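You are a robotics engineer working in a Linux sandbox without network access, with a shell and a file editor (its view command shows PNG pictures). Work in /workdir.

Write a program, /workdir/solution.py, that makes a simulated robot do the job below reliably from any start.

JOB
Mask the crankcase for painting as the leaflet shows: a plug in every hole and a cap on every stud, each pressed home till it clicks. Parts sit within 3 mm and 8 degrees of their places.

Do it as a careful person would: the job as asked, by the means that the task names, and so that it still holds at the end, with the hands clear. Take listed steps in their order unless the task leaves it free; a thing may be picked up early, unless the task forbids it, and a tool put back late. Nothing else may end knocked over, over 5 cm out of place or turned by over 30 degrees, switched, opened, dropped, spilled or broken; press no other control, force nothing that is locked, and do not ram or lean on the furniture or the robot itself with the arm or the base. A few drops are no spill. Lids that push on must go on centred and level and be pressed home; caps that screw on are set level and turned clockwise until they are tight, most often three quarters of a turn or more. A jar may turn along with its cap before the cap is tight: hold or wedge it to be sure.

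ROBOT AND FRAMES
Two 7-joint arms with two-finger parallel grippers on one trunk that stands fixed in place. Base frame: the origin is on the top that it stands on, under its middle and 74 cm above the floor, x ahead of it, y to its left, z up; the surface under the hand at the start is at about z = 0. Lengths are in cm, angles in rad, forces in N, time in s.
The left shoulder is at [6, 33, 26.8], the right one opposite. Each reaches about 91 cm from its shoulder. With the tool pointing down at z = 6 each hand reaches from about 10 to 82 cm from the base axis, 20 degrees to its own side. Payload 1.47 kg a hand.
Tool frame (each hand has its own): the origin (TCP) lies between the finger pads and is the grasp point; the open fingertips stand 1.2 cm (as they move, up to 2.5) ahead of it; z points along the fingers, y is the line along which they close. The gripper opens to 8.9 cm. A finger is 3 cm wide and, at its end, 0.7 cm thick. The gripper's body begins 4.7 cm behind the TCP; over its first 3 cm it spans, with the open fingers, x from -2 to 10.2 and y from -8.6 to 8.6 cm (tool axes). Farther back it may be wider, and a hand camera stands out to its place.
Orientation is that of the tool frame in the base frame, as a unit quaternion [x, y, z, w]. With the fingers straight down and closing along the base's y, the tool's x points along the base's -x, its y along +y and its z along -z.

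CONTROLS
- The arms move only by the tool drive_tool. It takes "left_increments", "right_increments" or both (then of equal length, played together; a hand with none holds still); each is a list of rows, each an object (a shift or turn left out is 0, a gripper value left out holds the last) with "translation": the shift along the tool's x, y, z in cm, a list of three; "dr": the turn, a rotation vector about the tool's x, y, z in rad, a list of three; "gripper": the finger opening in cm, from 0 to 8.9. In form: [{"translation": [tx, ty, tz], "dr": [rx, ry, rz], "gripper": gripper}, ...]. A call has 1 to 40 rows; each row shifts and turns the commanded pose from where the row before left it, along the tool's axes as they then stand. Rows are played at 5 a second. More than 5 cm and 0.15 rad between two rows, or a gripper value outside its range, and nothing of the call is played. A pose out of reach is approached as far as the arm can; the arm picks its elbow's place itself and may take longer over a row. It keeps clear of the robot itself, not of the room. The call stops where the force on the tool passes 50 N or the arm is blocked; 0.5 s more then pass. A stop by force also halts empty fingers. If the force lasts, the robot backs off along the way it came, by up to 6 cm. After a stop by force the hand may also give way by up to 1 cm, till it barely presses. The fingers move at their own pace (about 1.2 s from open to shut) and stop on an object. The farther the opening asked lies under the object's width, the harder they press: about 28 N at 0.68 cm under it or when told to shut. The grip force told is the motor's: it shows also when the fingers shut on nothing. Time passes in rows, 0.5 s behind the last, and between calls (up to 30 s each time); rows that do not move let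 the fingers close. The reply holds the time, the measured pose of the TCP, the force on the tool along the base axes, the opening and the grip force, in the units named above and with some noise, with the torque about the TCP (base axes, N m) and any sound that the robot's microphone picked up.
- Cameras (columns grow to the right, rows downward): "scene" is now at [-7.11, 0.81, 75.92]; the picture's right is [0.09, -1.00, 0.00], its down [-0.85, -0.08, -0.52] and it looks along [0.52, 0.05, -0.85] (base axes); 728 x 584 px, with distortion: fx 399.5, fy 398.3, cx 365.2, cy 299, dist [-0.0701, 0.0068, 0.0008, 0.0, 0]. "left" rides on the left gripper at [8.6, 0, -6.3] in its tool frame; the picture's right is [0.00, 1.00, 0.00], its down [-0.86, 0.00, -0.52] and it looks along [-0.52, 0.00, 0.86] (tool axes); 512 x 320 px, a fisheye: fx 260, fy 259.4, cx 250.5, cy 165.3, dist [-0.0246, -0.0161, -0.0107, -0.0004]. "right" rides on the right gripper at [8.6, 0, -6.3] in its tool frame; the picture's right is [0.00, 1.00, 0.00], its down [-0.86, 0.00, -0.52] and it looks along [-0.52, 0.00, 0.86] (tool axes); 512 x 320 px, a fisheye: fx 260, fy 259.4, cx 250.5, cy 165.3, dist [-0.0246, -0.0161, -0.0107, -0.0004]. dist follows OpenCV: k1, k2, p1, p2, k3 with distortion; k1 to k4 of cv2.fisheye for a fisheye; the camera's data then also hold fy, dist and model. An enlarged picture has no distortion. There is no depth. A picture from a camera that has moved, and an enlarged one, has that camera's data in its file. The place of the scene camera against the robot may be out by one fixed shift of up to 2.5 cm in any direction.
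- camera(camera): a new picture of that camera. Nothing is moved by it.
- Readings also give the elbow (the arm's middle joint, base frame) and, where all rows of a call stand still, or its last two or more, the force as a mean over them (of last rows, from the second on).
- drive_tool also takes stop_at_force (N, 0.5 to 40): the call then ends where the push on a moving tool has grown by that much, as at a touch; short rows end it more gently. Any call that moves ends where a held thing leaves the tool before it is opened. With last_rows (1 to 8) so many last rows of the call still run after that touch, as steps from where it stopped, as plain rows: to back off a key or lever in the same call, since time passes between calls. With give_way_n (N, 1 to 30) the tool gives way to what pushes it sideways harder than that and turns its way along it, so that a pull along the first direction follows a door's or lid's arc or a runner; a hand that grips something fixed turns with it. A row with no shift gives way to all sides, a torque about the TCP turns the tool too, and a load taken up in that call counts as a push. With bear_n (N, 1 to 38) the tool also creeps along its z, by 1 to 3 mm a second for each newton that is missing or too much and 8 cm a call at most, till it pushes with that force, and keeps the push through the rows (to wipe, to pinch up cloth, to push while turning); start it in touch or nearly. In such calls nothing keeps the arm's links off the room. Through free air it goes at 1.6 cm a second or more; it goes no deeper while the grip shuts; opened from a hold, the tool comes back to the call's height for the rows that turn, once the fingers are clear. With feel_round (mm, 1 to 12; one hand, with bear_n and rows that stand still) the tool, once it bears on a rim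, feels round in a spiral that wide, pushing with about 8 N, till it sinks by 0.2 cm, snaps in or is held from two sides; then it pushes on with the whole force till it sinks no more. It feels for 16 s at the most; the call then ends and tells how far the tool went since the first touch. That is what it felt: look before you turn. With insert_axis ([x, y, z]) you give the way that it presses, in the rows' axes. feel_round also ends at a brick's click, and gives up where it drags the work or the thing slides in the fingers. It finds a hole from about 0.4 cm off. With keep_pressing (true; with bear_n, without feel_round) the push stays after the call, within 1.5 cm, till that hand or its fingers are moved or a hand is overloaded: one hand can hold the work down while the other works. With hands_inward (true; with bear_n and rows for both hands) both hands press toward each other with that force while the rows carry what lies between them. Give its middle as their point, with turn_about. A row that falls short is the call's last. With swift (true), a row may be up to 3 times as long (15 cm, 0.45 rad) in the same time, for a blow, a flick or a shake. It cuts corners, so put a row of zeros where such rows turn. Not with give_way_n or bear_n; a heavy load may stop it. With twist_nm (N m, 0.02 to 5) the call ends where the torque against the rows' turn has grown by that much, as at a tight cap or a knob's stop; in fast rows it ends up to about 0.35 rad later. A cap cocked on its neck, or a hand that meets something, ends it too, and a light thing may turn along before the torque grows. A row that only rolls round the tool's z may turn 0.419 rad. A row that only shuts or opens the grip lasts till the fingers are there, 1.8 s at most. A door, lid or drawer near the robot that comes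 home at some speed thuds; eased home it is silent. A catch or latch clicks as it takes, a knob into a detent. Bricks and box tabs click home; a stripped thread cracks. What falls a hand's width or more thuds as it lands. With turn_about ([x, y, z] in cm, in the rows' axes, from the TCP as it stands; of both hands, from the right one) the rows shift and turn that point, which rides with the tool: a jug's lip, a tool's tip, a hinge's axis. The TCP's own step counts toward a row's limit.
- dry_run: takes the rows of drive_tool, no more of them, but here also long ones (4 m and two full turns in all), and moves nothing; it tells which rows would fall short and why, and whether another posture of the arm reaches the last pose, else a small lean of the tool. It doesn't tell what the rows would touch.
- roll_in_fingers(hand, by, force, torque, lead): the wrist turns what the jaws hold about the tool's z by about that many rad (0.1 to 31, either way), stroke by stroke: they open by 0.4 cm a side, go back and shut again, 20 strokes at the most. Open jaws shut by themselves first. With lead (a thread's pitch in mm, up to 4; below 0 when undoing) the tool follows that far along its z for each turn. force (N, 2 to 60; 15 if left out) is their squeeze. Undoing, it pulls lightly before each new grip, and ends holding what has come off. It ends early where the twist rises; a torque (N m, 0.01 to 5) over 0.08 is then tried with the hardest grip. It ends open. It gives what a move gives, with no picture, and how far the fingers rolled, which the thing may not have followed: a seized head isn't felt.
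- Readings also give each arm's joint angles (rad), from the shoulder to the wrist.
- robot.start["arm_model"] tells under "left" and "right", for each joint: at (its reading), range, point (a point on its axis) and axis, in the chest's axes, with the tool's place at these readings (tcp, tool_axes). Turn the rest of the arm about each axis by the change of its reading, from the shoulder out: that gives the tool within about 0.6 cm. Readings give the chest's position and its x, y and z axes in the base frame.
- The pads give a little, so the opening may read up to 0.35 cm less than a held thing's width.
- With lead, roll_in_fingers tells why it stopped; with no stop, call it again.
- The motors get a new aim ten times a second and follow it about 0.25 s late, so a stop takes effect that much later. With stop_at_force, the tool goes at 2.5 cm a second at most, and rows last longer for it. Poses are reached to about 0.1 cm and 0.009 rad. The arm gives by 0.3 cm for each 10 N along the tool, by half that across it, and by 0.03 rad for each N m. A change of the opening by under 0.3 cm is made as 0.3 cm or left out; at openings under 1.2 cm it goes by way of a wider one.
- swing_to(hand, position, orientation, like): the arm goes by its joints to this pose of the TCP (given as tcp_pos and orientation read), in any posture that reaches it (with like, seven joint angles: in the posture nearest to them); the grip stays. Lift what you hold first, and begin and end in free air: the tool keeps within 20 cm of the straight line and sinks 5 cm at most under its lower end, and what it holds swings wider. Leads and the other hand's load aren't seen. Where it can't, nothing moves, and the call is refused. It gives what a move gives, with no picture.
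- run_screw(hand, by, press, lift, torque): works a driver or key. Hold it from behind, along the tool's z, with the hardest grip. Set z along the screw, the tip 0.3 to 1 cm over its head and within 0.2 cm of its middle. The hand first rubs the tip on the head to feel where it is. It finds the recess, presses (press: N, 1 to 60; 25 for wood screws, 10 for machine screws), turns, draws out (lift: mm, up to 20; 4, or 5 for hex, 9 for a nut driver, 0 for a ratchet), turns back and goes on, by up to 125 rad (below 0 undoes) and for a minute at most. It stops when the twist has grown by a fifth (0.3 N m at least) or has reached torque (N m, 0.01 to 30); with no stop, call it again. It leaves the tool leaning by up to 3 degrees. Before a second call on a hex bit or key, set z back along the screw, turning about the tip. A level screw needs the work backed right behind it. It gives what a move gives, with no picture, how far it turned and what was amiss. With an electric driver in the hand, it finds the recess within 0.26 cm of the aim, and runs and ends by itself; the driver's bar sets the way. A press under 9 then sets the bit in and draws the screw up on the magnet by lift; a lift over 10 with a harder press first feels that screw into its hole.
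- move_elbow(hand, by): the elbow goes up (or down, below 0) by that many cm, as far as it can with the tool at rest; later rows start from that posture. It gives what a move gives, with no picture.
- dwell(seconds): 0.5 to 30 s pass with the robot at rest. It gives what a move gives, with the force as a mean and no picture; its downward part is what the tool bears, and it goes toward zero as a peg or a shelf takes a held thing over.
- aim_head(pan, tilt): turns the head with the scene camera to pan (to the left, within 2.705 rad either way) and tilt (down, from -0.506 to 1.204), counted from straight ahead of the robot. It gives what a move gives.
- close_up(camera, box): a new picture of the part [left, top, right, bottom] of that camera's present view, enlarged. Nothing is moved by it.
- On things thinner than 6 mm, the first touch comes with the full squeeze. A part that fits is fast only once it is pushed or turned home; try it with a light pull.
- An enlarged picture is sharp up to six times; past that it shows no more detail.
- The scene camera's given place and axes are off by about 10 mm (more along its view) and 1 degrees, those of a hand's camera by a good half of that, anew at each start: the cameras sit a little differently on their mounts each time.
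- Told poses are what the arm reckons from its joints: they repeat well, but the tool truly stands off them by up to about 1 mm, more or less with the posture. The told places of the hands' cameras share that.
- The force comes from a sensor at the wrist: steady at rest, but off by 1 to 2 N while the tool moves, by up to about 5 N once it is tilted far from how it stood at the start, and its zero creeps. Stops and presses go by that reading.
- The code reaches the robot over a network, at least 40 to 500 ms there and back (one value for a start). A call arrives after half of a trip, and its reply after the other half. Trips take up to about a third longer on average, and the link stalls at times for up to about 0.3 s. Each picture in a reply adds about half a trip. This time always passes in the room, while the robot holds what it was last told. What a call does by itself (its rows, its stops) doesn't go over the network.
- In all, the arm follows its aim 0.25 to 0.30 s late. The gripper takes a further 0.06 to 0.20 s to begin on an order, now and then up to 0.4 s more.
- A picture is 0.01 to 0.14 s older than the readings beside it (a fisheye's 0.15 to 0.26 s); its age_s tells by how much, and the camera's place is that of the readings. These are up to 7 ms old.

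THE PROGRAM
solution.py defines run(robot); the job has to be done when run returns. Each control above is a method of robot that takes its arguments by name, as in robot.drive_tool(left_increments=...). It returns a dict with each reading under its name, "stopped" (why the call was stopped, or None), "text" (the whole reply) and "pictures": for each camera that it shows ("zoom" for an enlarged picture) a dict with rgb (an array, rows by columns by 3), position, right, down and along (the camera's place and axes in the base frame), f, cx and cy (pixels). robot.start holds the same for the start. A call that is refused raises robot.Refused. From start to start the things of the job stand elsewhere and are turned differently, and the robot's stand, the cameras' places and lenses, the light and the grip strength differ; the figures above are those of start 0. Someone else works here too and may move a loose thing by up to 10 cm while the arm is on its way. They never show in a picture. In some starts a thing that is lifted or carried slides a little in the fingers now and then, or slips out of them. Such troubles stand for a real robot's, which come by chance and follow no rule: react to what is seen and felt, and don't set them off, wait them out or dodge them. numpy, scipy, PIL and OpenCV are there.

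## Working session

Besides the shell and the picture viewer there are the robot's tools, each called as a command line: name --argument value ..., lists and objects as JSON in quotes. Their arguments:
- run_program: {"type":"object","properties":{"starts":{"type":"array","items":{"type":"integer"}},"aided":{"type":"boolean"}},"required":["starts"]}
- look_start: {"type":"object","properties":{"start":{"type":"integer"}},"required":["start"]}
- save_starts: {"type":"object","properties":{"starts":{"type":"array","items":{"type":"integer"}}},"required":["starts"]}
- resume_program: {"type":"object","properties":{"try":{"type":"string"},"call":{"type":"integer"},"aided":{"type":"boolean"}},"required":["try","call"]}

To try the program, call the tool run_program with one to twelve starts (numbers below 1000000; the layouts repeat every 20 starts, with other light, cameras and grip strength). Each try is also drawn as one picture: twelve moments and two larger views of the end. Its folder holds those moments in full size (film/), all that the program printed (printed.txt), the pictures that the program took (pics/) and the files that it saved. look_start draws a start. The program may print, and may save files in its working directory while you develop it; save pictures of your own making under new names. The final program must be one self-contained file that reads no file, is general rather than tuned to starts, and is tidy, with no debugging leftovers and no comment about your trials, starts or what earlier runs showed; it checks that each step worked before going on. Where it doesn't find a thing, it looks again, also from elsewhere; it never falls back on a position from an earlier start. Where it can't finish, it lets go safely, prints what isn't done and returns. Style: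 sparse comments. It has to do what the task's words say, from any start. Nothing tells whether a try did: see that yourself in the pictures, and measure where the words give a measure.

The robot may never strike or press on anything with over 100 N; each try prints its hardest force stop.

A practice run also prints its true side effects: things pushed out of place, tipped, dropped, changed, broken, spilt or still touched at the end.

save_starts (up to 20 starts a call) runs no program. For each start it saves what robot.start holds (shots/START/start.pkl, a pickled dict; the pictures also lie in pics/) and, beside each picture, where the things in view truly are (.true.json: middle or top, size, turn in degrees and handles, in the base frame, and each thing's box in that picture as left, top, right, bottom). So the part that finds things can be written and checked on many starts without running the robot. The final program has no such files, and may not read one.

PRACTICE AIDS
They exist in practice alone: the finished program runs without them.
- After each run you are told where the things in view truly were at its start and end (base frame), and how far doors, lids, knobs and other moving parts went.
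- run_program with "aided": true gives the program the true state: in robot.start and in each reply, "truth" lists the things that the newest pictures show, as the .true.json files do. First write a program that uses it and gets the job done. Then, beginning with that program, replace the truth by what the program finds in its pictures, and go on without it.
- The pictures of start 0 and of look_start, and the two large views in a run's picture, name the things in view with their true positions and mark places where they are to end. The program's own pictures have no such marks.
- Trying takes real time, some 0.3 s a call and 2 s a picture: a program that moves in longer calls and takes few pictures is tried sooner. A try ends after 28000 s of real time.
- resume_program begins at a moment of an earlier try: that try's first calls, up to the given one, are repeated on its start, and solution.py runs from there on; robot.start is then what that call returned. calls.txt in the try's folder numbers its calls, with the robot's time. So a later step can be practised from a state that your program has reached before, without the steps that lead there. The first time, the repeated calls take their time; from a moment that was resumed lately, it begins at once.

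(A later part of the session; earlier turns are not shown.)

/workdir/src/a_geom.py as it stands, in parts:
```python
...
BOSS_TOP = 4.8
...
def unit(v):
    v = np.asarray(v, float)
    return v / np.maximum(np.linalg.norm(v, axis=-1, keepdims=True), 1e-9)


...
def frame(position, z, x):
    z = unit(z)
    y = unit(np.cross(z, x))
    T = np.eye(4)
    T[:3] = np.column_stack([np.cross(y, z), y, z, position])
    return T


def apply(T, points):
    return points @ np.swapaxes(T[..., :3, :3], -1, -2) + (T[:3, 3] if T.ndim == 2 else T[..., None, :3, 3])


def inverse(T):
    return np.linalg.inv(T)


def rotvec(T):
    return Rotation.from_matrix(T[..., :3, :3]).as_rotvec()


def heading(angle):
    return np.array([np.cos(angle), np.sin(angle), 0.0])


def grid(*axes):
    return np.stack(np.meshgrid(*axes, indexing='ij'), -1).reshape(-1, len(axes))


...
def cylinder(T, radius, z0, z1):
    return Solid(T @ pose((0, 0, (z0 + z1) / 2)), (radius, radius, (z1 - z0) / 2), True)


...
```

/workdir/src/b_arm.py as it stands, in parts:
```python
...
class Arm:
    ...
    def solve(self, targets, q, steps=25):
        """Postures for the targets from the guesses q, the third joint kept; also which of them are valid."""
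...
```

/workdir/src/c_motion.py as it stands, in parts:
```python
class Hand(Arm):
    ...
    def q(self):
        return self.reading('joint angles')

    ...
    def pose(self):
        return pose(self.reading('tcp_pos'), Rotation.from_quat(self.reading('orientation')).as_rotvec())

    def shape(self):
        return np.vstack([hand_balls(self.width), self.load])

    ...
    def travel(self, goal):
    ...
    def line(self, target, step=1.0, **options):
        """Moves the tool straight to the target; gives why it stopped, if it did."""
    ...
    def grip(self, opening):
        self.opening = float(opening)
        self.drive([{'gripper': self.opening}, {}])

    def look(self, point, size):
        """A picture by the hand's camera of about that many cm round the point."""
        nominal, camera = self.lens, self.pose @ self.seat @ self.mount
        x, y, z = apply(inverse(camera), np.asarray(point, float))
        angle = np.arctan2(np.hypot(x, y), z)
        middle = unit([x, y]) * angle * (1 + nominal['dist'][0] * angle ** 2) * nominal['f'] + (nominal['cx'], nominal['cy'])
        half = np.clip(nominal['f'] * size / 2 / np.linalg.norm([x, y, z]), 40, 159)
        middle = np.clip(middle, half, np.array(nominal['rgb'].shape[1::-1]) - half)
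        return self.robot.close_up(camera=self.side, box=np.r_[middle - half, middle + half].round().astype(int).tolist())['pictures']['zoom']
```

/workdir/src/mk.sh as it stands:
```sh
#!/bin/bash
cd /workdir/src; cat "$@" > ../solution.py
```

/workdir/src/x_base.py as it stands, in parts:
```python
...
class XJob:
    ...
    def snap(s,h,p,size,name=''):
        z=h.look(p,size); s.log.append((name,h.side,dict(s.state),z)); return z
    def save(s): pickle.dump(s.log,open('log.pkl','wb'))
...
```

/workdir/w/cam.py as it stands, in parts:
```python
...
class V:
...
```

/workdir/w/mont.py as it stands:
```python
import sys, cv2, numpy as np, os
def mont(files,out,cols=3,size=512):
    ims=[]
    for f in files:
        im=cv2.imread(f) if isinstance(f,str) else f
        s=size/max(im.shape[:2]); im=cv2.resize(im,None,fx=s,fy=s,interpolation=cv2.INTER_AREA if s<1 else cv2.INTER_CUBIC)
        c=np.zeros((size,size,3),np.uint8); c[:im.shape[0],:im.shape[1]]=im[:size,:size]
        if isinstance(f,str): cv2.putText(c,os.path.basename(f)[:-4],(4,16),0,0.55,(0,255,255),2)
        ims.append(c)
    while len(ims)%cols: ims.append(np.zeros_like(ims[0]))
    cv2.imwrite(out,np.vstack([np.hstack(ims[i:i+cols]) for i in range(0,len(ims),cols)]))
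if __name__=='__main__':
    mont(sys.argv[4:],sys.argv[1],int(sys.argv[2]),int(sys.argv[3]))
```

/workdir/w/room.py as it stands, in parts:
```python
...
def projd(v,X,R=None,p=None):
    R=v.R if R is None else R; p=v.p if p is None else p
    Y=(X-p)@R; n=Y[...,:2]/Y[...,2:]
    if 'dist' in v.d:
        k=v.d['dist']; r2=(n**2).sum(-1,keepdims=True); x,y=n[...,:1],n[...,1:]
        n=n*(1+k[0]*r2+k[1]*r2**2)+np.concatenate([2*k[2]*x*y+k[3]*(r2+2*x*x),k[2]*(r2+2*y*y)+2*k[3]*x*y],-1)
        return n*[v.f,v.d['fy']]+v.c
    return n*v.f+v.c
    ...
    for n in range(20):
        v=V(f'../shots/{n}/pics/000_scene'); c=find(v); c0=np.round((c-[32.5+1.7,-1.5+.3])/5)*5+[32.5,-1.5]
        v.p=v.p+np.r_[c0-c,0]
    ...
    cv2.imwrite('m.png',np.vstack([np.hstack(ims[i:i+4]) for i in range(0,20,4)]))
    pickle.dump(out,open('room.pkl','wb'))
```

```bash
cd /workdir/w; cat > col.py <<'E'
from room import *
import glob,json
rm=pickle.load(open('room.pkl','rb'))
W=900; img=np.full((W,2*W,3),255,np.uint8)
cols={'small':(0,0,255),'medium':(0,160,0),'large':(255,0,0),'wide':(0,128,255),'stud':(0,200,200),'board':(90,90,90),'rack':(200,0,200),'case':(0,0,0)}
def put(px,c,k):
    l=np.log(px.astype(float)+4); a=l[:,0]-l[:,1]; b=l[:,1]-l[:,2]
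    for x,y in zip(a,b): cv2.circle(img,(int(k*W+W*.4+x*200),int(W*.62-y*200)),1,c,-1)
for k in (0,1):
  for t in np.arange(-2,3,.5):
    cv2.line(img,(int(k*W+W*.4+t*200),0),(int(k*W+W*.4+t*200),W),(200,200,200) if t else (0,0,0)); cv2.line(img,(0,int(W*.62-t*200)),(2*W,int(W*.62-t*200)),(200,200,200) if t else (0,0,0))
rng=np.random.default_rng(0)
for n in range(20):
    c0,R,p=rm[n]; v=V(f'../shots/{n}/pics/000_scene'); T=json.load(open(f'../shots/{n}/pics/000_scene.true.json'))['things']
    def at(X):
        U=projd(v,X,R,p).round().astype(int); U=U[(U>=0).all(1)&(U<[728,584]).all(1)]; return v.im[U[:,1],U[:,0]]
    w=np.median(at(np.c_[rng.uniform(-3,3,99)+c0[0],rng.uniform(-6,-4,99)+c0[1],np.full(99,3.7)]),0); 
    bd=at(np.c_[rng.uniform(-15,-10,60)+c0[0],rng.uniform(-30,15,60)+c0[1],np.full(60,1.2)]); rk=at(np.c_[rng.uniform(-6,9,40)+c0[0],rng.uniform(16,18,40)+c0[1],np.full(40,2.1)])
    print(n,w,np.median(bd,0),np.median(rk,0))
    for k,g in enumerate((1,w.mean()/w)):
        put(bd*g,cols['board'],k); put(rk*g,cols['rack'],k); put(w[None]*g,cols['case'],k)
        for t in T:
            put(at(np.array(t['centre'])+rng.uniform(-.25,.25,(6,3)))*g,cols[t['name'].split()[0]],k)
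cv2.imwrite('m.png',img)
E
python3 col.py
```

```text
0 [158. 162. 175.] [162.  141.5 116. ] [137.  113.5  86.5]
1 [155. 155. 158.] [162. 138. 106.] [135.5 108.5  79. ]
2 [156. 162. 173.] [163.  144.  116.5] [133.  111.5  83.5]
3 [192. 192. 198.] [196. 167. 133.] [170.5 136.   98. ]
4 [155. 160. 176.] [158.5 140.  115. ] [128.5 103.   82. ]
5 [178. 180. 182.] [176. 153. 119.] [148. 122.  87.]
6 [163. 172. 187.] [162. 147. 122.] [142. 123.  96.]
7 [169. 166. 170.] [167. 141. 108.] [147.  117.5  85. ]
8 [164. 176. 189.] [157. 145. 118.] [135.  114.5  88.5]
9 [176. 168. 172.] [173. 142. 110.] [151. 118.  84.]
10 [137. 141. 153.] [148. 129. 105.] [123.5  99.5  75. ]
11 [165. 168. 181.] [171. 149. 122.] [143.5 118.   89.5]
12 [203. 205. 216.] [210.  182.5 148.5] [174.5 145.5 108.5]
13 [163. 161. 170.] [165.5 140.  113. ] [143. 115.  85.]
14 [161. 157. 158.] [163.5 136.5 103. ] [141.  110.5  77.5]
15 [161. 160. 172.] [167.5 143.  117. ] [132.5 105.   79.5]
16 [168. 175. 182.] [158. 141. 113.] [146.5 156.5 163.5]
17 [167. 167. 172.] [165. 141. 109.] [136.5 108.5  78.5]
18 [135. 140. 148.] [151.  133.  104.5] [115.   95.5  68.5]
19 [172. 173. 179.] [170.5 147.  116. ] [150. 124.  92.]
```

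View /workdir/w/m.png

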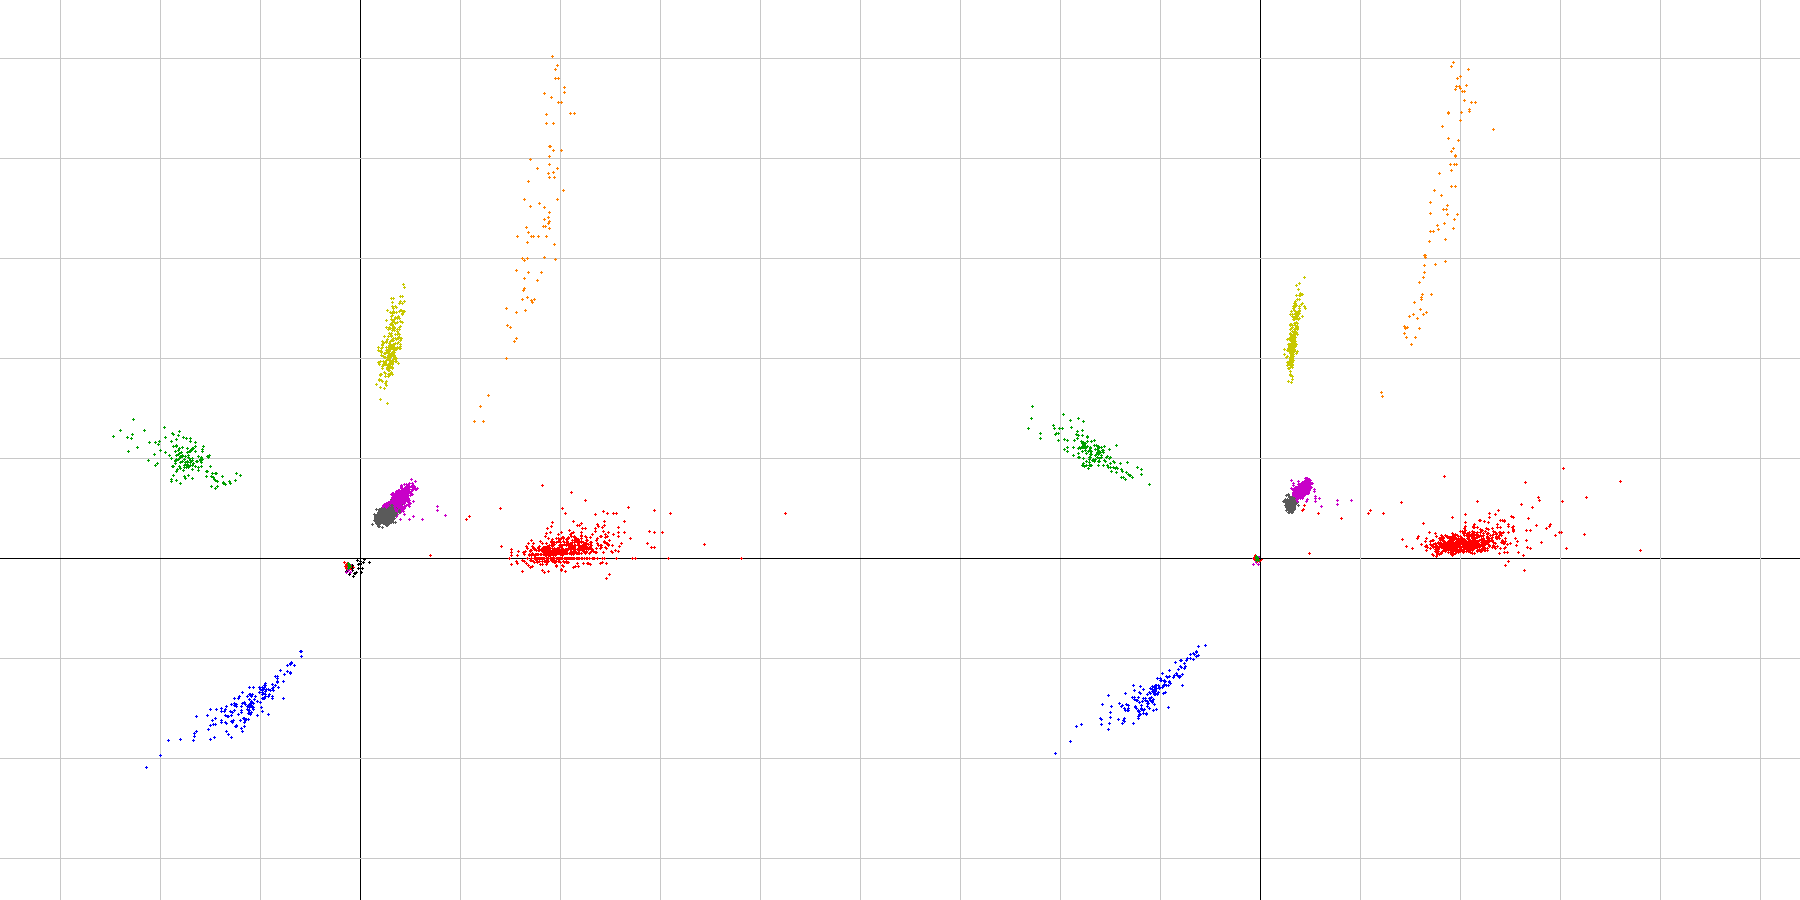

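```bash
cd /workdir/src; cat > d_things.py <<'E'
class Kind:
    """A sort of part. Its frame has z from the top to the end that goes in; pieces are (z, radius) profiles."""

    def __init__(self, name, pieces, colour, seats, seat_height):
        self.name, self.pieces, self.colour = name, [np.array(p, float) for p in pieces], colour
        self.seats, self.seat_height = np.array(seats, float), seat_height
        self.length = pieces[-1][-1][0]
        self.radius = max(p[:, 1].max() for p in self.pieces)
        self.grip_length, self.grip_radius = self.pieces[0].max(0)
        self.middle = Z * self.length / 2
        angles = np.linspace(0, 2 * np.pi, 48, endpoint=False)
        self.rings = [np.array([(r * np.cos(a), r * np.sin(a), z) for z, r in p for a in angles]) for p in pieces]
        self.surface = np.vstack(self.rings)[::3]

    def solids(self, T):
        return [cylinder(T, p[:, 1].max(), p[0, 0], p[-1, 0]) for p in self.pieces]


def flanged(flange, foot):
    return [[(0, 0.6), (0.1, 0.7), (1.7, 0.7)], [(1.7, flange), (2, flange)], [(2, foot), (2.4, foot), (2.8, foot - 0.15)]]


# A colour is a test on log(red / green) and log(green / blue); seats are in the crankcase's frame, from its widest bore.
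SMALL = Kind('small plug', [[(0, 0.6), (0.1, 0.7), (1.7, 0.7)], [(1.7, 0.39), (2.1, 0.39), (2.5, 0.27)]],
             lambda a, b: (a > 0.55) & (b < 0.5 * a),
             [(7.7, 0), (6.5, -12.2), (2.95, -18.02), (-2.95, -18.02), (-6.5, -12.2), (-7.7, 0), (-3.85, 6.67),
              (3.85, 6.67)], 6.5)
MEDIUM = Kind('medium plug', flanged(1.2, 0.85), lambda a, b: (a < -0.3) & (b > 0.1), [(2.6, -14), (-3.8, -8.6)], 6.8)
LARGE = Kind('large plug', flanged(1.7, 1.38), lambda a, b: (a < -0.15) & (b < -0.3), [(2.2, -8.6), (-2.2, -13.8)], 6.8)
WIDE = Kind('wide plug', flanged(2.3, 1.95), lambda a, b: (a > 0.42) & (b > 0.5) & (b > 0.6 * a) & (a + b > 1.15), [(0, 0)], 6.8)
CAP = Kind('stud cap', [[(0, 0.6), (0.15, 0.75), (2.46, 0.75), (2.5, 0.71)]],
           lambda a, b: (a > -0.1) & (a < 0.42) & (b > 0.62) & (b > 0.25 + 1.6 * a),
           [(3.65, 2.55), (3.65, -2.55), (-3.65, 2.55), (-3.65, -2.55)], 7.3)
KINDS = (SMALL, MEDIUM, LARGE, WIDE, CAP)
# Each hole as (x, y, radius, outer radius of its boss).
HOLES = np.array([(*seat, *radii) for kind, radii in zip(KINDS, ((0.44, 0.93), (0.9, 1.35), (1.43, 1.86), (2, 2.46)))
                  for seat in kind.seats])
CASE_FLOOR = 3.7
RACK_TOP = 2.1
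RACK_HOLES = grid((-6, -2, 2, 6), (-2, 2))


class Part:
    def __init__(self, kind, T, error=None):
        self.kind, self.T, self.error = kind, T, error

    @property
    def middle(self):
        return apply(self.T, self.kind.middle)


E
cat > e_vision.py <<'E'
def sample(image, pixels):
    return map_coordinates(image, [pixels[..., 1], pixels[..., 0]], order=1, mode='nearest')


def nudged(T, change):
    return T @ pose(change[:3], change[3:])


class View:
    """An undistorted picture; mount is the camera's true pose in its told one."""

    def __init__(self, picture, mount):
        self.rgb = picture['rgb'].astype(np.float32)
        self.told = frame(picture['position'], picture['along'], picture['right'])
        self.T = self.told @ mount
        self.f, self.centre = picture['f'], np.array([picture['cx'], picture['cy']])
        self.grey = cv2.GaussianBlur(self.rgb.mean(2), (0, 0), 0.8)
        logs = np.log(cv2.GaussianBlur(self.rgb, (0, 0), 0.9) + 4)
        self.ratios = logs[..., 0] - logs[..., 1], logs[..., 1] - logs[..., 2]
        self.fields = {}

    def project(self, points, T=None):
        T = self.T if T is None else T
        local = (points - T[:3, 3]) @ T[:3, :3]
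        return local[..., :2] / np.maximum(local[..., 2:], 0.1) * self.f + self.centre

    def scale(self, point):
        """Pixels to the cm at that point."""
        return self.f / max((point - self.T[:3, 3]) @ self.T[:3, 2], 0.1)

    def shows(self, pixels, border=2):
        return ((pixels > border) & (pixels < np.array(self.grey.shape[::-1]) - 1 - border)).all(-1)

    def rectified(self, image, T, xs, ys):
        """The image drawn on the plane z = 0 of T, rows along its x; NaN where it isn't seen."""
        pixels = self.project(apply(T, grid(xs, ys, [0]))).reshape(len(xs), len(ys), 2).astype(np.float32)
        return cv2.remap(image, pixels, None, cv2.INTER_LINEAR, borderValue=(np.nan,) * 4)

    def field(self, kind):
        """Each pixel's distance from the edge of the kind's colour, below zero inside."""
        if kind not in self.fields:
            mask = cv2.medianBlur(kind.colour(*self.ratios).astype(np.uint8), 3)
            outer = cv2.findContours(mask, cv2.RETR_EXTERNAL, cv2.CHAIN_APPROX_NONE)[0]
            mask = cv2.drawContours(mask * 0, [c for c in outer if len(c) > 12], -1, 1, cv2.FILLED)
            inner, outer = (cv2.distanceTransform(m, cv2.DIST_L2, 5).clip(0, 500) for m in (mask, 1 - mask))
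            self.fields[kind] = cv2.GaussianBlur(outer - inner + mask - 0.5, (0, 0), 0.8)
        return self.fields[kind]


def match_case(view, xs, ys, yaws):
    """The crankcase's pose from its dark holes in light bosses, and how well they match."""
    step = xs[1] - xs[0]
    flat = view.rectified(view.grey, pose(Z * BOSS_TOP), xs, ys)
    flat = cv2.GaussianBlur(np.nan_to_num(flat / np.nanmean(flat), nan=1), (0, 0), 1)
    reach = np.arange(-int(20 / step), int(20 / step) + 1) * step
    best = -np.inf, None
    for yaw in yaws:
        points = grid(reach, reach) @ pose(turn=Z * yaw)[:2, :2]
        pattern = np.zeros(len(points), np.float32)
        for x, y, inner, outer in HOLES:
            distance = np.hypot(points[:, 0] - x, points[:, 1] - y)
            for zone, weight in ((distance < inner, -1), ((distance > inner) & (distance < outer), 1)):
                pattern[zone] = weight / zone.sum() / len(HOLES)
        score = cv2.filter2D(flat, -1, pattern.reshape(len(reach), -1), borderType=cv2.BORDER_REPLICATE)
        i, j = np.unravel_index(score.argmax(), score.shape)
        if score[i, j] > best[0]:
            best = score[i, j], pose((xs[i], ys[j], 0), Z * yaw)
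    return best[1], best[0]


def hole_edges(view, camera, case, reach):
    """Points of the holes' edges in the case's frame, with the pixel found for each and the way across the edge."""
    rows = grid(np.arange(len(HOLES)), np.linspace(0, 2 * np.pi, 28, endpoint=False))
    hole, outward = HOLES[rows[:, 0].astype(int)], np.c_[np.cos(rows[:, 1]), np.sin(rows[:, 1]), 0 * rows[:, 1]]
    points = np.c_[hole[:, :2], np.full(len(hole), BOSS_TOP - 0.05)] + hole[:, 2:3] * outward
    pixels = view.project(apply(case, points[:, None] + outward[:, None] * np.linspace(-reach, reach, 31)[:, None]), camera)
    slope = np.gradient(gaussian_filter(sample(view.grey, pixels), (0, 1)), axis=1)
    best = slope.argmax(1)
    found = pixels[np.arange(len(best)), best]
    along = view.project(apply(case, points + 0.05 * np.cross(Z, outward)), camera) - pixels[:, 15]
    good = (best > 0) & (best < 30) & view.shows(found, 6) & (slope.max(1) > 0.4 * np.median(slope.max(1)))
    return points[good], found[good], unit(along[good, ::-1] * (1, -1))


def fit_case(views, case, mount, case_play, mount_play, reaches=(0.3, 0.2, 0.12, 0.08)):
    """Fits the crankcase's pose and the camera's mount to the holes' edges; the plays tell how free each is."""
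    play = np.r_[case_play, mount_play]
    x = np.zeros(12)
    for reach in reaches:
        edges = [hole_edges(v, v.told @ nudged(mount, x[6:] * play[6:]), nudged(case, x[:6] * play[:6]), reach)
                 for v in views]

        def misses(x):
            C, M = nudged(case, x[:6] * play[:6]), nudged(mount, x[6:] * play[6:])
            return np.concatenate([((v.project(apply(C, points), v.told @ M) - found) * across).sum(1) / v.scale(C[:3, 3])
                                   for v, (points, found, across) in zip(views, edges)] + [x * 0.03]) / 0.03

        fit = least_squares(misses, x, loss='soft_l1', max_nfev=12)
        x = fit.x
    return nudged(case, x[:6] * play[:6]), nudged(mount, x[6:] * play[6:]), np.median(np.abs(fit.fun)) * 0.03


def outline(kind, T, view):
    """Points of the part, in its own frame, that lie on its silhouette."""
    hulls, points = [], []
    for ring in kind.rings:
        pixels = view.project(apply(T, ring)).astype(np.float32)
        order = cv2.convexHull(pixels, returnPoints=False)[:, 0]
        loop = np.r_[order, order[0]]
        length = np.r_[0, np.cumsum(np.linalg.norm(np.diff(pixels[loop], axis=0), axis=1))]
        at = np.arange(0, length[-1], 0.07 * view.scale(T[:3, 3]))
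        hulls.append(pixels[order])
        points.append(np.stack([np.interp(at, length, c) for c in ring[loop].T], 1))
    return np.array([p for i, piece in enumerate(points) for p, pixel in zip(piece, view.project(apply(T, piece)))
                     if all(cv2.pointPolygonTest(hull, tuple(pixel), False) < 0 for j, hull in enumerate(hulls) if j != i)])


def fit_part(kind, T, views, play=(1, 1, 1, 1, 1), rounds=(0.3, 0.1, 0.04, 0.03)):
    """Fits the part's silhouettes to its colour. Play: how far it may shift along, and turn about, the axes of T."""
    start, play, x = T @ pose(kind.middle), np.r_[play, 0], np.zeros(6)

    def placed(x):
        return nudged(start, x * play) @ pose(-kind.middle)

    def misses(x):
        T = placed(x)
        return np.concatenate([sample(v.field(kind), v.project(apply(T, p))) / v.scale(T[:3, 3])
                               for v, p in zip(views, outlines)])

    for tolerance in rounds:
        outlines = [outline(kind, placed(x), v) for v in views]
        outlines = [p[v.shows(v.project(apply(placed(x), p)))] for v, p in zip(views, outlines)]
        for _ in range(3):
            miss = misses(x)
            J = np.stack([(misses(x + 0.004 * e) - miss) / 0.004 for e in np.eye(6)], 1)
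            weight = 1 / (1 + (miss / tolerance) ** 2)
            x -= np.linalg.solve(J.T * weight @ J + 0.01 * np.eye(6), J.T * weight @ miss + 0.01 * x).clip(-0.3, 0.3)
    miss = misses(x)
    return Part(kind, placed(x), np.abs(miss).clip(0, 0.12).mean() if len(miss) > 30 else 1)


def mouth_doubt(part, views):
    """For a cap: grows where an end in view looks dark though closed, or light though open."""
    doubt = 0
    for view in views if part.kind is CAP else ():
        facing = unit(view.T[:3, 3] - part.middle) @ part.T[:3, 2]
        if abs(facing) > 0.35:
            spots = view.project(apply(part.T, grid((-0.15, 0, 0.15), (-0.15, 0, 0.15), [CAP.length * (facing > 0)])))
            body = view.project(apply(part.T, CAP.surface * (0.8, 0.8, 0.8) + 0.2 * CAP.middle))
            dark = np.median(sample(view.grey, spots)) < 0.45 * np.percentile(sample(view.grey, body), 75)
            doubt += 0.01 * (dark != (facing > 0))
    return doubt


def best_pose(kind, point, views):
    """The pose, of all ways to stand or lie near the point, that fits the views best."""
    axes = [Z, -Z] + [heading(a) * np.cos(rise) + Z * np.sin(rise)
                      for rise in (-0.7, 0, 0.7) for a in np.arange(0, 6.28, 0.785 if rise else 0.393)]
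    guesses = []
    for axis in axes:
        T = frame(point - axis * (kind.length - kind.grip_length / 2 - 0.65), axis, (0.3, 0.7, 0.2))
        guesses.append(fit_part(kind, T, views, rounds=(0.3,)))
    fits = [fit_part(kind, g.T, views) for g in sorted(guesses, key=lambda g: g.error)[:4]]
    best = min(fits, key=lambda p: p.error)
    fits.append(fit_part(kind, best.T @ pose(2 * kind.middle, X * np.pi), views))
    return min(fits, key=lambda p: p.error + mouth_doubt(p, views))


def parts_near(views, point, reach, known):
    """The parts that all the views show within reach of the point, but for the known ones."""
    span = np.arange(-reach, reach, 0.2)
    cells = grid(point[0] + span, point[1] + span, np.arange(0.5, 7.5, 0.25))
    pixels = [v.project(cells) for v in views]
    seen = np.all([v.shows(p) for v, p in zip(views, pixels)], 0)
    cells, pixels = cells[seen], [p[seen] for p in pixels]
    parts = []
    for kind in KINDS if len(cells) else ():
        depth = np.array([-sample(v.field(kind), p) / v.scale(point) for v, p in zip(views, pixels)])
        inside = depth.min(0) > 0.3
        spots, depth = cells[inside], depth.min(0)[inside] + 0.3 * depth.mean(0)[inside]
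        taken = [p for p in known if p.kind is kind]
        while len(spots):
            if not taken:
                seed = spots[depth > depth.max() - 0.05]
                seed = seed[np.linalg.norm(seed - spots[depth.argmax()], axis=1) < 1.3].mean(0)
                part = best_pose(kind, seed, views)
                parts.append(part)
                depth[np.linalg.norm(spots - seed, axis=1) < 1.4] = 0
            else:
                part = taken.pop()
            covered = np.zeros(len(spots), bool)
            for view in views:
                hull = cv2.convexHull(view.project(apply(part.T, kind.surface)).astype(np.float32))
                covered |= [cv2.pointPolygonTest(hull, tuple(p), False) > 0 for p in view.project(spots)]
            keep = ~covered & (depth > 0)
            spots, depth = spots[keep], depth[keep]
    return parts


E
cat > /workdir/w/dev.py <<'E'
import sys,json,pickle,time,glob
sys.path.insert(0,'/workdir')
import numpy as np,cv2
from solution import *
from mont import mont
np.set_printoptions(precision=3,suppress=True,linewidth=200)
def pic(f):
    f=f[:-4] if f.endswith('.png') else f
    d=json.load(open(f+'.json')); d['rgb']=cv2.imread(f+'.png')[...,::-1].copy(); return d
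def draw(v,parts,k=1):
    im=cv2.resize(v.rgb[...,::-1].astype(np.uint8),None,fx=k,fy=k,interpolation=cv2.INTER_CUBIC)
    for p in parts:
        for u in v.project(apply(p.T,outline(p.kind,p.T,v))): cv2.circle(im,tuple(int(round((a+.5)*k-.5)) for a in u),1,(255,255,0),-1)
        u=v.project(p.T[:3,3]); cv2.circle(im,tuple(int(a*k) for a in u),3,(255,0,255),-1)
    return im
E
./mk.sh a_geom.py b_arm.py c_motion.py d_things.py e_vision.py x_base.py; cd ../w; cat > t1.py <<'E'
from dev import *
P='../runs/005_start1/pics/'; Q='../runs/004_start1/pics/'
I=np.eye(4)
vs=[View(pic(P+f'0{n}_zoom'),I) for n in (28,31,35,39,42,46,50,53,57,61,65,68)]+[View(pic(Q+n+'_zoom'),I) for n in('004','010','012','015','017')]
for v in vs[::3]:
    t=time.time(); C,s=match_case(v,np.arange(15,50,.12),np.arange(-25,15,.12),[0]); print(C[:2,3],s,time.time()-t)
t=time.time()
C,M,e=fit_case(vs,pose((32.5,-1.5,0)),pose((-.2,.4,0)),(1,1,.05,0,0,.05),(.5,.5,.5,.01,.01,.01)); print(C[:3,3],rotvec(C),M[:3,3],rotvec(M),e,time.time()-t)
for v in vs: v.T=v.told@M
A=[View(pic(P+f'0{n}_zoom'),M) for n in (72,76)]
t=time.time(); ps=parts_near(A,np.array([34,15.5,2]),10,[]); print(time.time()-t)
for p in ps: print(p.kind.name,p.middle,p.T[:3,2],p.error)
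print([(t['centre'],t['yaw']) for t in json.load(open('../shots/1/pics/000_scene.true.json'))['things'][:8]])
mont([draw(v,ps,2) for v in A],'m.png',2,900)
E
python3 t1.py
```

```text
[32.04 -1.12] 0.18777584 0.06067085266113281
[32.04 -1.12] 0.32185188 0.04976630210876465
[32.16 -1.96] 0.17214438 0.0513463020324707
[32.52 -1.96] 0.34578392 0.050683021545410156
[32.16 -1.12] 0.3634291 0.04917502403259277
[32.04 -1.72] 0.28003538 0.04945492744445801
[32.486 -1.445  0.015] [ 0.     0.    -0.003] [-0.233  0.564 -0.144] [ 0.007 -0.005  0.01 ] 0.03253610005656214 0.4075028896331787
1.1842865943908691
small plug [32.194  9.639  1.903] [ 0.923 -0.378  0.076] 0.021826900775281186
small plug [26.977  9.889  1.906] [ 0.893  0.417 -0.172] 0.025620803869535098
small plug [41.217 21.293  2.226] [-0.131  0.989  0.063] 0.022775292935660184
small plug [32.801 22.498  1.952] [0.085 0.989 0.124] 0.02092689756227119
small plug [45.046 16.889  2.167] [-0.885 -0.452  0.113] 0.025004969115158388
[([31.8, 28.6, 1.9], 36.0), ([27.1, 9.9, 1.9], 24.0), ([41.3, 21.4, 1.9], 96.0), ([32.3, 9.7, 1.9], -24.0), ([32.8, 22.5, 1.9], 85.0), ([43.4, -19.4, 1.9], 3.0), ([45.2, 17.0, 1.9], -150.0), ([45.6, 10.9, 1.9], -166.0)]
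```

View /workdir/w/m.png

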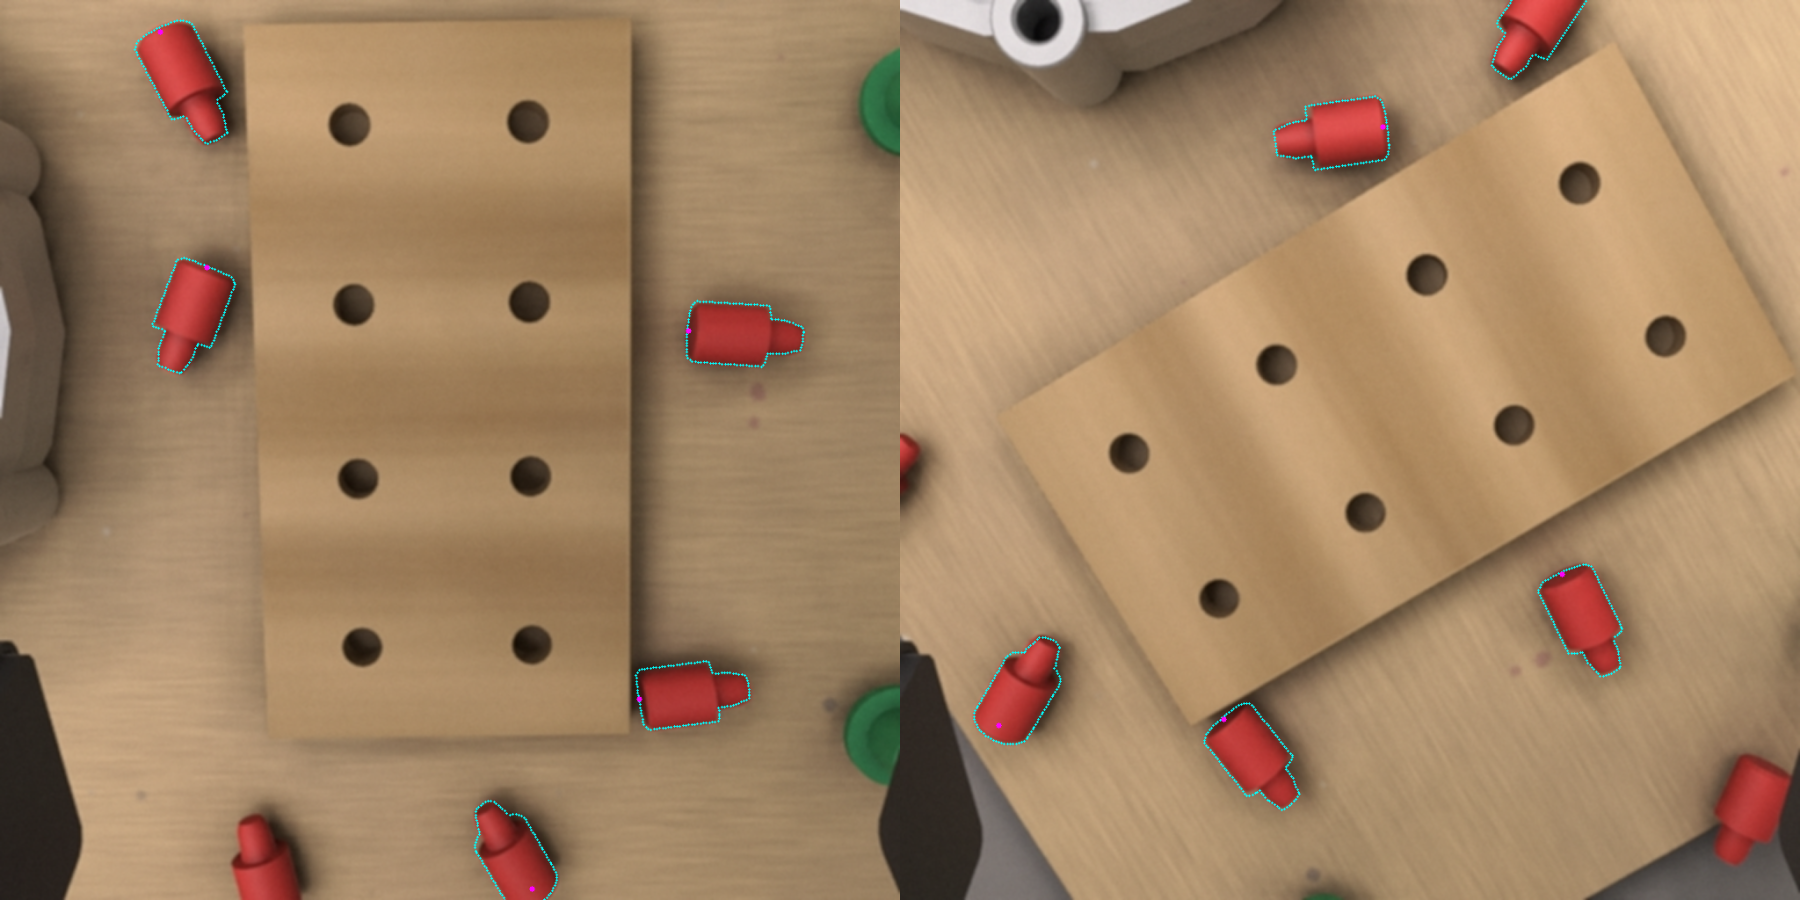

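```bash
cd /workdir/src; python3 - <<'E'
s=open('e_vision.py').read()
a=s.index("    def field(self, kind):"); b=s.index("def hole_edges(")
s=s[:a]+'''    def field(self, kind):
        """Each pixel's distance from the edge of the kind's colour, below zero inside."""
        if kind not in self.fields:
            mask = cv2.medianBlur(kind.colour(*self.ratios).astype(np.uint8), 3)
            blobs = [c for c in cv2.findContours(mask, cv2.RETR_EXTERNAL, cv2.CHAIN_APPROX_NONE)[0] if len(c) > 12]
            mask = cv2.drawContours(mask * 0, blobs, -1, 1, cv2.FILLED)
            field = signed_distance(mask)
            if blobs:
                # The true edge lies where the colour is half way between that inside and that outside.
                inner, outer = (cv2.GaussianBlur(self.rgb * zone[..., None], (0, 0), 2.5)
                                / (cv2.GaussianBlur(zone.astype(np.float32), (0, 0), 2.5)[..., None] + 1e-6)
                                for zone in ((field < -2.5) & (field > -5), (field > 1.5) & (field < 4)))
                share = ((self.rgb - outer) * (inner - outer)).sum(2) / (((inner - outer) ** 2).sum(2) + 1e-3)
                band = (field > -2.5) & (field < 1.5)
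                field = signed_distance(cv2.medianBlur(np.where(band, share > 0.5, mask).astype(np.uint8), 3))
            self.fields[kind] = cv2.GaussianBlur(field, (0, 0), 0.8)
        return self.fields[kind]


def signed_distance(mask):
    inner, outer = (cv2.distanceTransform(m, cv2.DIST_L2, 5).clip(0, 500) for m in (mask, 1 - mask))
    return outer - inner + mask - 0.5


def mosaic(views, images, T, xs, ys):
    """The images, one for each view, drawn on the plane z = 0 of T, rows along its x; NaN where it isn't seen."""
    points = apply(T, grid(xs, ys, [0]))
    whole = np.full(len(points), np.nan, np.float32)
    for view, image in zip(views, images):
        pixels = view.project(points)
        shown = view.shows(pixels)
        whole[shown] = sample(image, pixels[shown])
    return whole.reshape(len(xs), len(ys))


def match_holes(flat, xs, ys, holes, yaws):
    """The pose at which a pattern of dark holes fits a flat picture best, and how well."""
    step = xs[1] - xs[0]
    flat = np.log(cv2.GaussianBlur(np.nan_to_num(flat, nan=np.nanmedian(flat)), (0, 0), 1) + 30)
    count = int((np.hypot(holes[:, 0], holes[:, 1]) + holes[:, 3]).max() / step) + 1
    span = np.arange(-count, count + 1) * step
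    best = None, -np.inf
    for yaw in yaws:
        pattern = np.zeros((len(span), len(span)), np.float32)
        for (x, y), (inner, outer) in zip(holes[:, :2] @ pose(turn=Z * yaw)[:2, :2].T, holes[:, 2:]):
            distance = np.hypot(span[:, None] - x, span - y)
            for zone, weight in ((distance < inner, -1), ((distance > inner) & (distance < outer), 1)):
                pattern[zone] = weight / zone.sum() / len(holes)
        score = cv2.filter2D(flat, -1, pattern, borderType=cv2.BORDER_REPLICATE)
        i, j = np.unravel_index(score.argmax(), score.shape)
        if score[i, j] > best[1]:
            best = pose((xs[i], ys[j], 0), Z * yaw), score[i, j]
    return best


def find_holes(views, height, middle, half, step, holes, yaws):
    """Looks for a pattern of holes at that height within half of the middle."""
    xs, ys = (np.arange(m - h, m + h, step) for m, h in zip(middle, half))
    flat = mosaic(views, [v.rgb[..., 1] for v in views], pose(Z * height), xs, ys)
    T, score = match_holes(flat, xs, ys, holes, yaws)
    if len(yaws) > 1:
        T, score = match_holes(flat, xs, ys, holes, rotvec(T)[2] + np.linspace(-0.6, 0.6, 9) * (yaws[1] - yaws[0]))
    return T, score


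'''+s[b:]
a=s.index("    def rectified("); b=s.index("    def field(self")
s=s[:a]+s[b:]
open('e_vision.py','w').write(s)

s=open('c_motion.py').read()
a=s.index("    def look(self, point, size):")
s=s[:a]+'''    def look(self, point, size):
        """A view by the hand's camera of about that many cm round the point."""
        return close_up(self.robot, self.side, self.lens, self.pose @ self.seat, self.mount, point, size)

    def sighting(self, point, distance, yaw, ahead=0.3, aside=0.0, lean=0.0):
        """The pose from which the camera sees the point at these angles from the tool's z."""
        T = frame(point, -Z, heading(yaw)) @ pose(turn=Y * lean)
        ray = unit([-np.tan(ahead), np.tan(aside), 1])
        return T @ pose(-distance * ray - self.seat[:3, 3])


'''
open('c_motion.py','w').write(s)

s=open('e_vision.py').read()
s=s.replace("def signed_distance(mask):",'''def close_up(robot, name, lens, camera, mount, point, size):
    x, y, z = apply(inverse(camera @ mount), np.asarray(point, float))
    off = np.arctan2(np.hypot(x, y), z) if lens.get('model') == 'fisheye' else np.hypot(x, y) / max(z, 1)
    middle = unit([x, y]) * off * (1 + lens['dist'][0] * off ** 2) * lens['f'] + (lens['cx'], lens['cy'])
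    whole = np.array(lens['rgb'].shape[1::-1])
    half = np.clip(lens['f'] * size / 2 / np.linalg.norm([x, y, z]), 45, whole[1] / 2 - 1)
    middle = np.clip(middle, half, whole - half)
    corners = np.r_[middle - half, middle + half].round().astype(int).tolist()
    return View(robot.close_up(camera=name, box=corners)['pictures']['zoom'], mount)


def signed_distance(mask):''')
open('e_vision.py','w').write(s)

s=open('x_base.py').read()
s=s.replace("z=h.look(p,size); s.log.append((name,h.side,dict(s.state),z)); return z","z=h.look(p,size); s.log.append((name,h.side,dict(s.state),z.rgb.astype(np.uint8),z.told,z.f,z.centre)); return z")
open('x_base.py','w').write(s)
E
cat > x3.py <<'E'
def calibrate(J,h,case,plan):
    views=[]
    for k,(yaw,lean) in enumerate(plan):
        p=apply(case,np.array([0,(0,-12)[k%2],4.8]))
        try: h.reach([h.sighting(p,d,yaw+e,.3,0,lean) for d in (17,21) for e in (0,.4,-.4)],[0,.3,.3,.5,.8,.8])
        except Trouble as e: print('cal',yaw,lean,e); continue
        views.append(J.snap(h,p,20,'cal'))
    hits=[find_holes([v],4.8,case[:2,3],(24,24),.12,HOLES,[0]) for v in views]
    A=np.vstack([np.c_[np.eye(2),-v.told[:2,:2]] for v in views]); b=np.concatenate([T[:2,3] for T,s in hits])
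    x=np.linalg.lstsq(A,b,rcond=None)[0]; print(x,(A@x-b).std())
    C,M,e=fit_case(views,pose((*x[:2],0)),pose((*x[2:],0)),(1,1,.05,0,0,.05),(.5,.5,.5,.01,.01,.01)); print(h.side,C[:3,3],rotvec(C),M[:3,3],rotvec(M),e,J.state['clock'])
    h.mount=M; return C
def run(robot):
    t0=time.time()
    truth=robot.start['truth']
    lens=robot.start['pictures']['scene']; cam=frame(lens['position'],lens['along'],lens['right']); I=np.eye(4)
    v=close_up(robot,'scene',lens,cam,I,(35,0,0),100)
    C,s=find_holes([v],4.8,(35,0),(25,45),.2,HOLES,np.arange(-np.pi,np.pi,.07)); print(C[:2,3],rotvec(C),s,time.time()-t0)
    c=np.round((C[:2,3]-[32.5+1.2,-1.5])/5)*5+[32.5,-1.5]
    J=XJob(robot,c); R,L=J.right,J.left
    L.grip(6); R.grip(6)
    park=lambda h: h.travel(np.r_[-.15,-1,0,2,0,2,h.q[6]])
    park(L); park(R)
    tiles=[close_up(robot,'scene',lens,cam,I,(c[0]+3,c[1]+y,0),50) for y in (-38,-5,28)]+[close_up(robot,'scene',lens,cam,I,(c[0],c[1]-6,4),26)]
    for h in (L,R):
        calibrate(J,h,J.case,[(np.pi,0),(np.pi,.4),(np.pi/2,0),(0,-.3),(-np.pi/2,0),(-np.pi/2,.4),(-2.4,-.4)])
        for t in truth if isinstance(truth,list) else truth['things']:
            p=np.array(t['centre'])
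            if (p[1]>c[1]+5)!=(h is L): continue
            vs=[]
            try:
                for k in range(2):
                    Ts=[h.sighting(p,17,y,a,b) for y in np.arange(0,6.28,.785) for a,b in ((.3,-.42),(.3,0),(.3,.42),(.05,.2),(.05,-.2))]
                    cost=[sum(5*max(0,.7-np.arccos(np.clip(unit((T@h.seat)[:3,3]-p)@unit(v.T[:3,3]-p),-1,1))) for v in vs) for T in Ts]
                    h.reach(Ts,cost); vs.append(J.snap(h,p,12,(t,h.mount)))
            except Trouble as e: print(t,e)
        park(h)
    J.save(); print(time.time()-t0)
E
./mk.sh a_geom.py b_arm.py c_motion.py d_things.py e_vision.py x_base.py x3.py
```

```text
(no output)
```

run_program --starts '[18,6]' --aided true

```text
start 18: the program ran to its end; ended at 194 s after 143 calls; force stops 0; side effects: none; picture: runs/012_start18/film.png
truly, at the start (base frame, cm): small plug middle [26.5, 31.3, 1.9], turned -148.0 degrees; small plug middle [42.1, 14.5, 1.9], turned 174.0 degrees; small plug middle [31.5, 33.7, 1.9], turned 12.0 degrees; small plug middle [32.0, 18.5, 2.6], turned -90.0 degrees; small plug middle [36.3, 34.9, 1.2], turned 102.0 degrees; small plug middle [43.2, 1.3, 1.9], turned -4.0 degrees; small plug middle [28.0, 27.0, 1.9], turned 164.0 degrees; small plug middle [45.8, 7.3, 1.9], turned -70.0 degrees; medium plug middle [45.9, 21.8, 2.6], turned -157.0 degrees; medium plug middle [43.4, 27.6, 2.6], turned -19.0 degrees; large plug middle [36.2, -18.8, 2.6], turned 103.0 degrees; large plug middle [30.8, -37.0, 2.6], turned -80.0 degrees; wide plug middle [30.0, -27.9, 2.6], turned 89.0 degrees; stud cap middle [43.5, -10.1, 2.0], turned 123.0 degrees; stud cap middle [43.1, -39.0, 1.4], turned -90.0 degrees; stud cap middle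 [46.8, -11.8, 2.0], turned -85.0 degrees
truly, at the end (base frame, cm): small plug middle [26.5, 31.3, 1.9], turned -148.0 degrees; small plug middle [42.1, 14.5, 1.9], turned 174.0 degrees; small plug middle [31.5, 33.7, 1.9], turned 12.0 degrees; small plug middle [32.0, 18.5, 2.6], turned -90.0 degrees; small plug middle [36.3, 34.9, 1.2], turned 102.0 degrees; small plug middle [43.2, 1.3, 1.9], turned -4.0 degrees; small plug middle [28.0, 27.0, 1.9], turned 164.0 degrees; small plug middle [45.8, 7.3, 1.9], turned -70.0 degrees; medium plug middle [45.9, 21.8, 2.6], turned -157.0 degrees; medium plug middle [43.4, 27.6, 2.6], turned -19.0 degrees; large plug middle [36.2, -18.8, 2.6], turned 103.0 degrees; large plug middle [30.8, -37.0, 2.6], turned -80.0 degrees; wide plug middle [30.0, -27.9, 2.6], turned 89.0 degrees; stud cap middle [43.5, -10.1, 2.0], turned 123.0 degrees; stud cap middle [43.1, -39.0, 1.4], turned -90.0 degrees; stud cap middle [46.8, -11.8, 2.0], turned -85.0 degrees
[33.6  4.2] [0.    0.    0.008] 0.46625704 2.006967544555664
[32.496  3.503  0.31  -0.29 ] 0.06276795521974449
left [32.49   3.579 -0.072] [0.    0.    0.003] [ 0.246 -0.128  0.326] [ 0.009  0.003 -0.008] 0.025169843011789123 44.6
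off [ 1.233 -0.018 -0.237  2.376 -0.462  0.73  -0.444] [-0.224  0.001  0.225 -0.001  0.006  0.001 -0.005]
[32.546  3.608  0.051 -0.05 ] 0.06952359077016579
right [32.504  3.561  0.178] [ 0.     0.    -0.001] [ 0.009  0.064 -0.611] [-0.002 -0.     0.013] 0.02484745085334098 134.6
off [ 0.386  0.042  0.25   2.384 -0.016  0.717  2.221] [-0.28   0.007  0.282 -0.003 -0.028  0.006  0.022]
off [ 0.386  0.042  0.25   2.384 -0.016  0.717  2.221] [-0.28   0.007  0.281 -0.003 -0.026  0.004  0.022]
off [ 0.386  0.042  0.25   2.384 -0.016  0.717  2.221] [-0.28   0.007  0.281 -0.003 -0.026  0.004  0.022]
off [ 0.386  0.042  0.25   2.384 -0.016  0.717  2.221] [-0.28   0.007  0.281 -0.003 -0.026  0.004  0.022]
{'name': 'stud cap', 'centre': [46.8, -11.8, 2.0], 'size': [1.5, 1.5, 2.5], 'yaw': -85.0, 'tilt': 90, 'foot_top_z': [1.2, 2.7]} the arm does not follow its way
98.78366923332214

start 6: the program ran to its end; ended at 200 s after 135 calls; force stops 0; side effects: none; picture: runs/012_start6/film.png
truly, at the start (base frame, cm): small plug middle [53.2, 31.5, 1.2], turned 0.0 degrees; small plug middle [43.8, 14.7, 1.9], turned 68.0 degrees; small plug middle [37.8, 33.1, 1.9], turned -130.0 degrees; small plug middle [49.1, 18.7, 1.9], turned -160.0 degrees; small plug middle [41.8, 26.3, 1.9], turned -10.0 degrees; small plug middle [49.9, 9.6, 1.9], turned -10.0 degrees; small plug middle [46.1, 26.3, 1.9], turned -102.0 degrees; small plug middle [36.4, 14.1, 1.9], turned -119.0 degrees; medium plug middle [35.1, 28.5, 2.6], turned 18.0 degrees; medium plug middle [31.7, 36.3, 1.1], turned -176.0 degrees; large plug middle [35.3, -20.7, 2.6], turned -179.0 degrees; large plug middle [40.6, -35.1, 2.6], turned 107.0 degrees; wide plug middle [42.1, -42.8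, 1.4], turned 14.0 degrees; stud cap middle [48.7, -19.4, 2.0], turned -178.0 degrees; stud cap middle [49.0, -26.0, 2.0], turned 170.0 degrees; stud cap middle [49.3, -11.1, 2.0], turned -178.0 degrees
truly, at the end (base frame, cm): small plug middle [53.2, 31.5, 1.2], turned 0.0 degrees; small plug middle [43.8, 14.7, 1.9], turned 68.0 degrees; small plug middle [37.8, 33.1, 1.9], turned -130.0 degrees; small plug middle [49.1, 18.7, 1.9], turned -160.0 degrees; small plug middle [41.8, 26.3, 1.9], turned -10.0 degrees; small plug middle [49.9, 9.6, 1.9], turned -10.0 degrees; small plug middle [46.1, 26.3, 1.9], turned -102.0 degrees; small plug middle [36.4, 14.1, 1.9], turned -119.0 degrees; medium plug middle [35.1, 28.5, 2.6], turned 18.0 degrees; medium plug middle [31.7, 36.3, 1.1], turned -176.0 degrees; large plug middle [35.3, -20.7, 2.6], turned -179.0 degrees; large plug middle [40.6, -35.1, 2.6], turned 107.0 degrees; wide plug middle [42.1, -42.8, 1.4], turned 14.0 degrees; stud cap middle [48.7, -19.4, 2.0], turned -178.0 degrees; stud cap middle [49.0, -26.0, 2.0], turned 170.0 degrees; stud cap middle [49.3, -11.1, 2.0], turned -178.0 degrees
[40.2  5.4] [ 0.     0.    -0.013] 0.33867383 1.8532383441925049
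[37.942  4.428 -0.396 -1.476] 3.107909739328773
left [37.962  4.476  0.22 ] [ 0.     0.    -0.002] [-0.332 -1.538  0.02 ] [-0.011  0.001 -0.006] 0.05552313879163171 51.6
off [ 0.411  0.021 -0.25   2.407  0.008  0.714 -2.204] [-0.205 -0.002  0.203  0.002 -0.008  0.002  0.007]
off [ 0.411  0.021 -0.25   2.407  0.008  0.714 -2.204] [-0.205  0.002  0.205 -0.004 -0.008  0.003  0.008]
off [ 0.411  0.021 -0.25   2.407  0.008  0.714 -2.204] [-0.205  0.002  0.205 -0.004 -0.008  0.003  0.008]
off [ 0.411  0.021 -0.25   2.407  0.008  0.714 -2.204] [-0.205  0.002  0.205 -0.004 -0.008  0.003  0.008]
{'name': 'small plug', 'centre': [49.1, 18.7, 1.9], 'size': [1.4, 1.4, 2.5], 'yaw': -160.0, 'tilt': 90, 'foot_top_z': [1.2, 2.6]} the arm does not follow its way
[37.564  3.534  0.655  0.181] 0.02940690986362134
right [37.54   3.561  0.125] [0.    0.    0.002] [ 0.52   0.023 -0.017] [-0.007  0.005  0.007] 0.02670045572802986 146.8
97.46210932731628
```

```bash
cd /workdir; python3 w/mont.py w/m.png 4 440 $(ls runs/012_start6/pics/*zoom.png | head -12)
```

```text
(no output)
```

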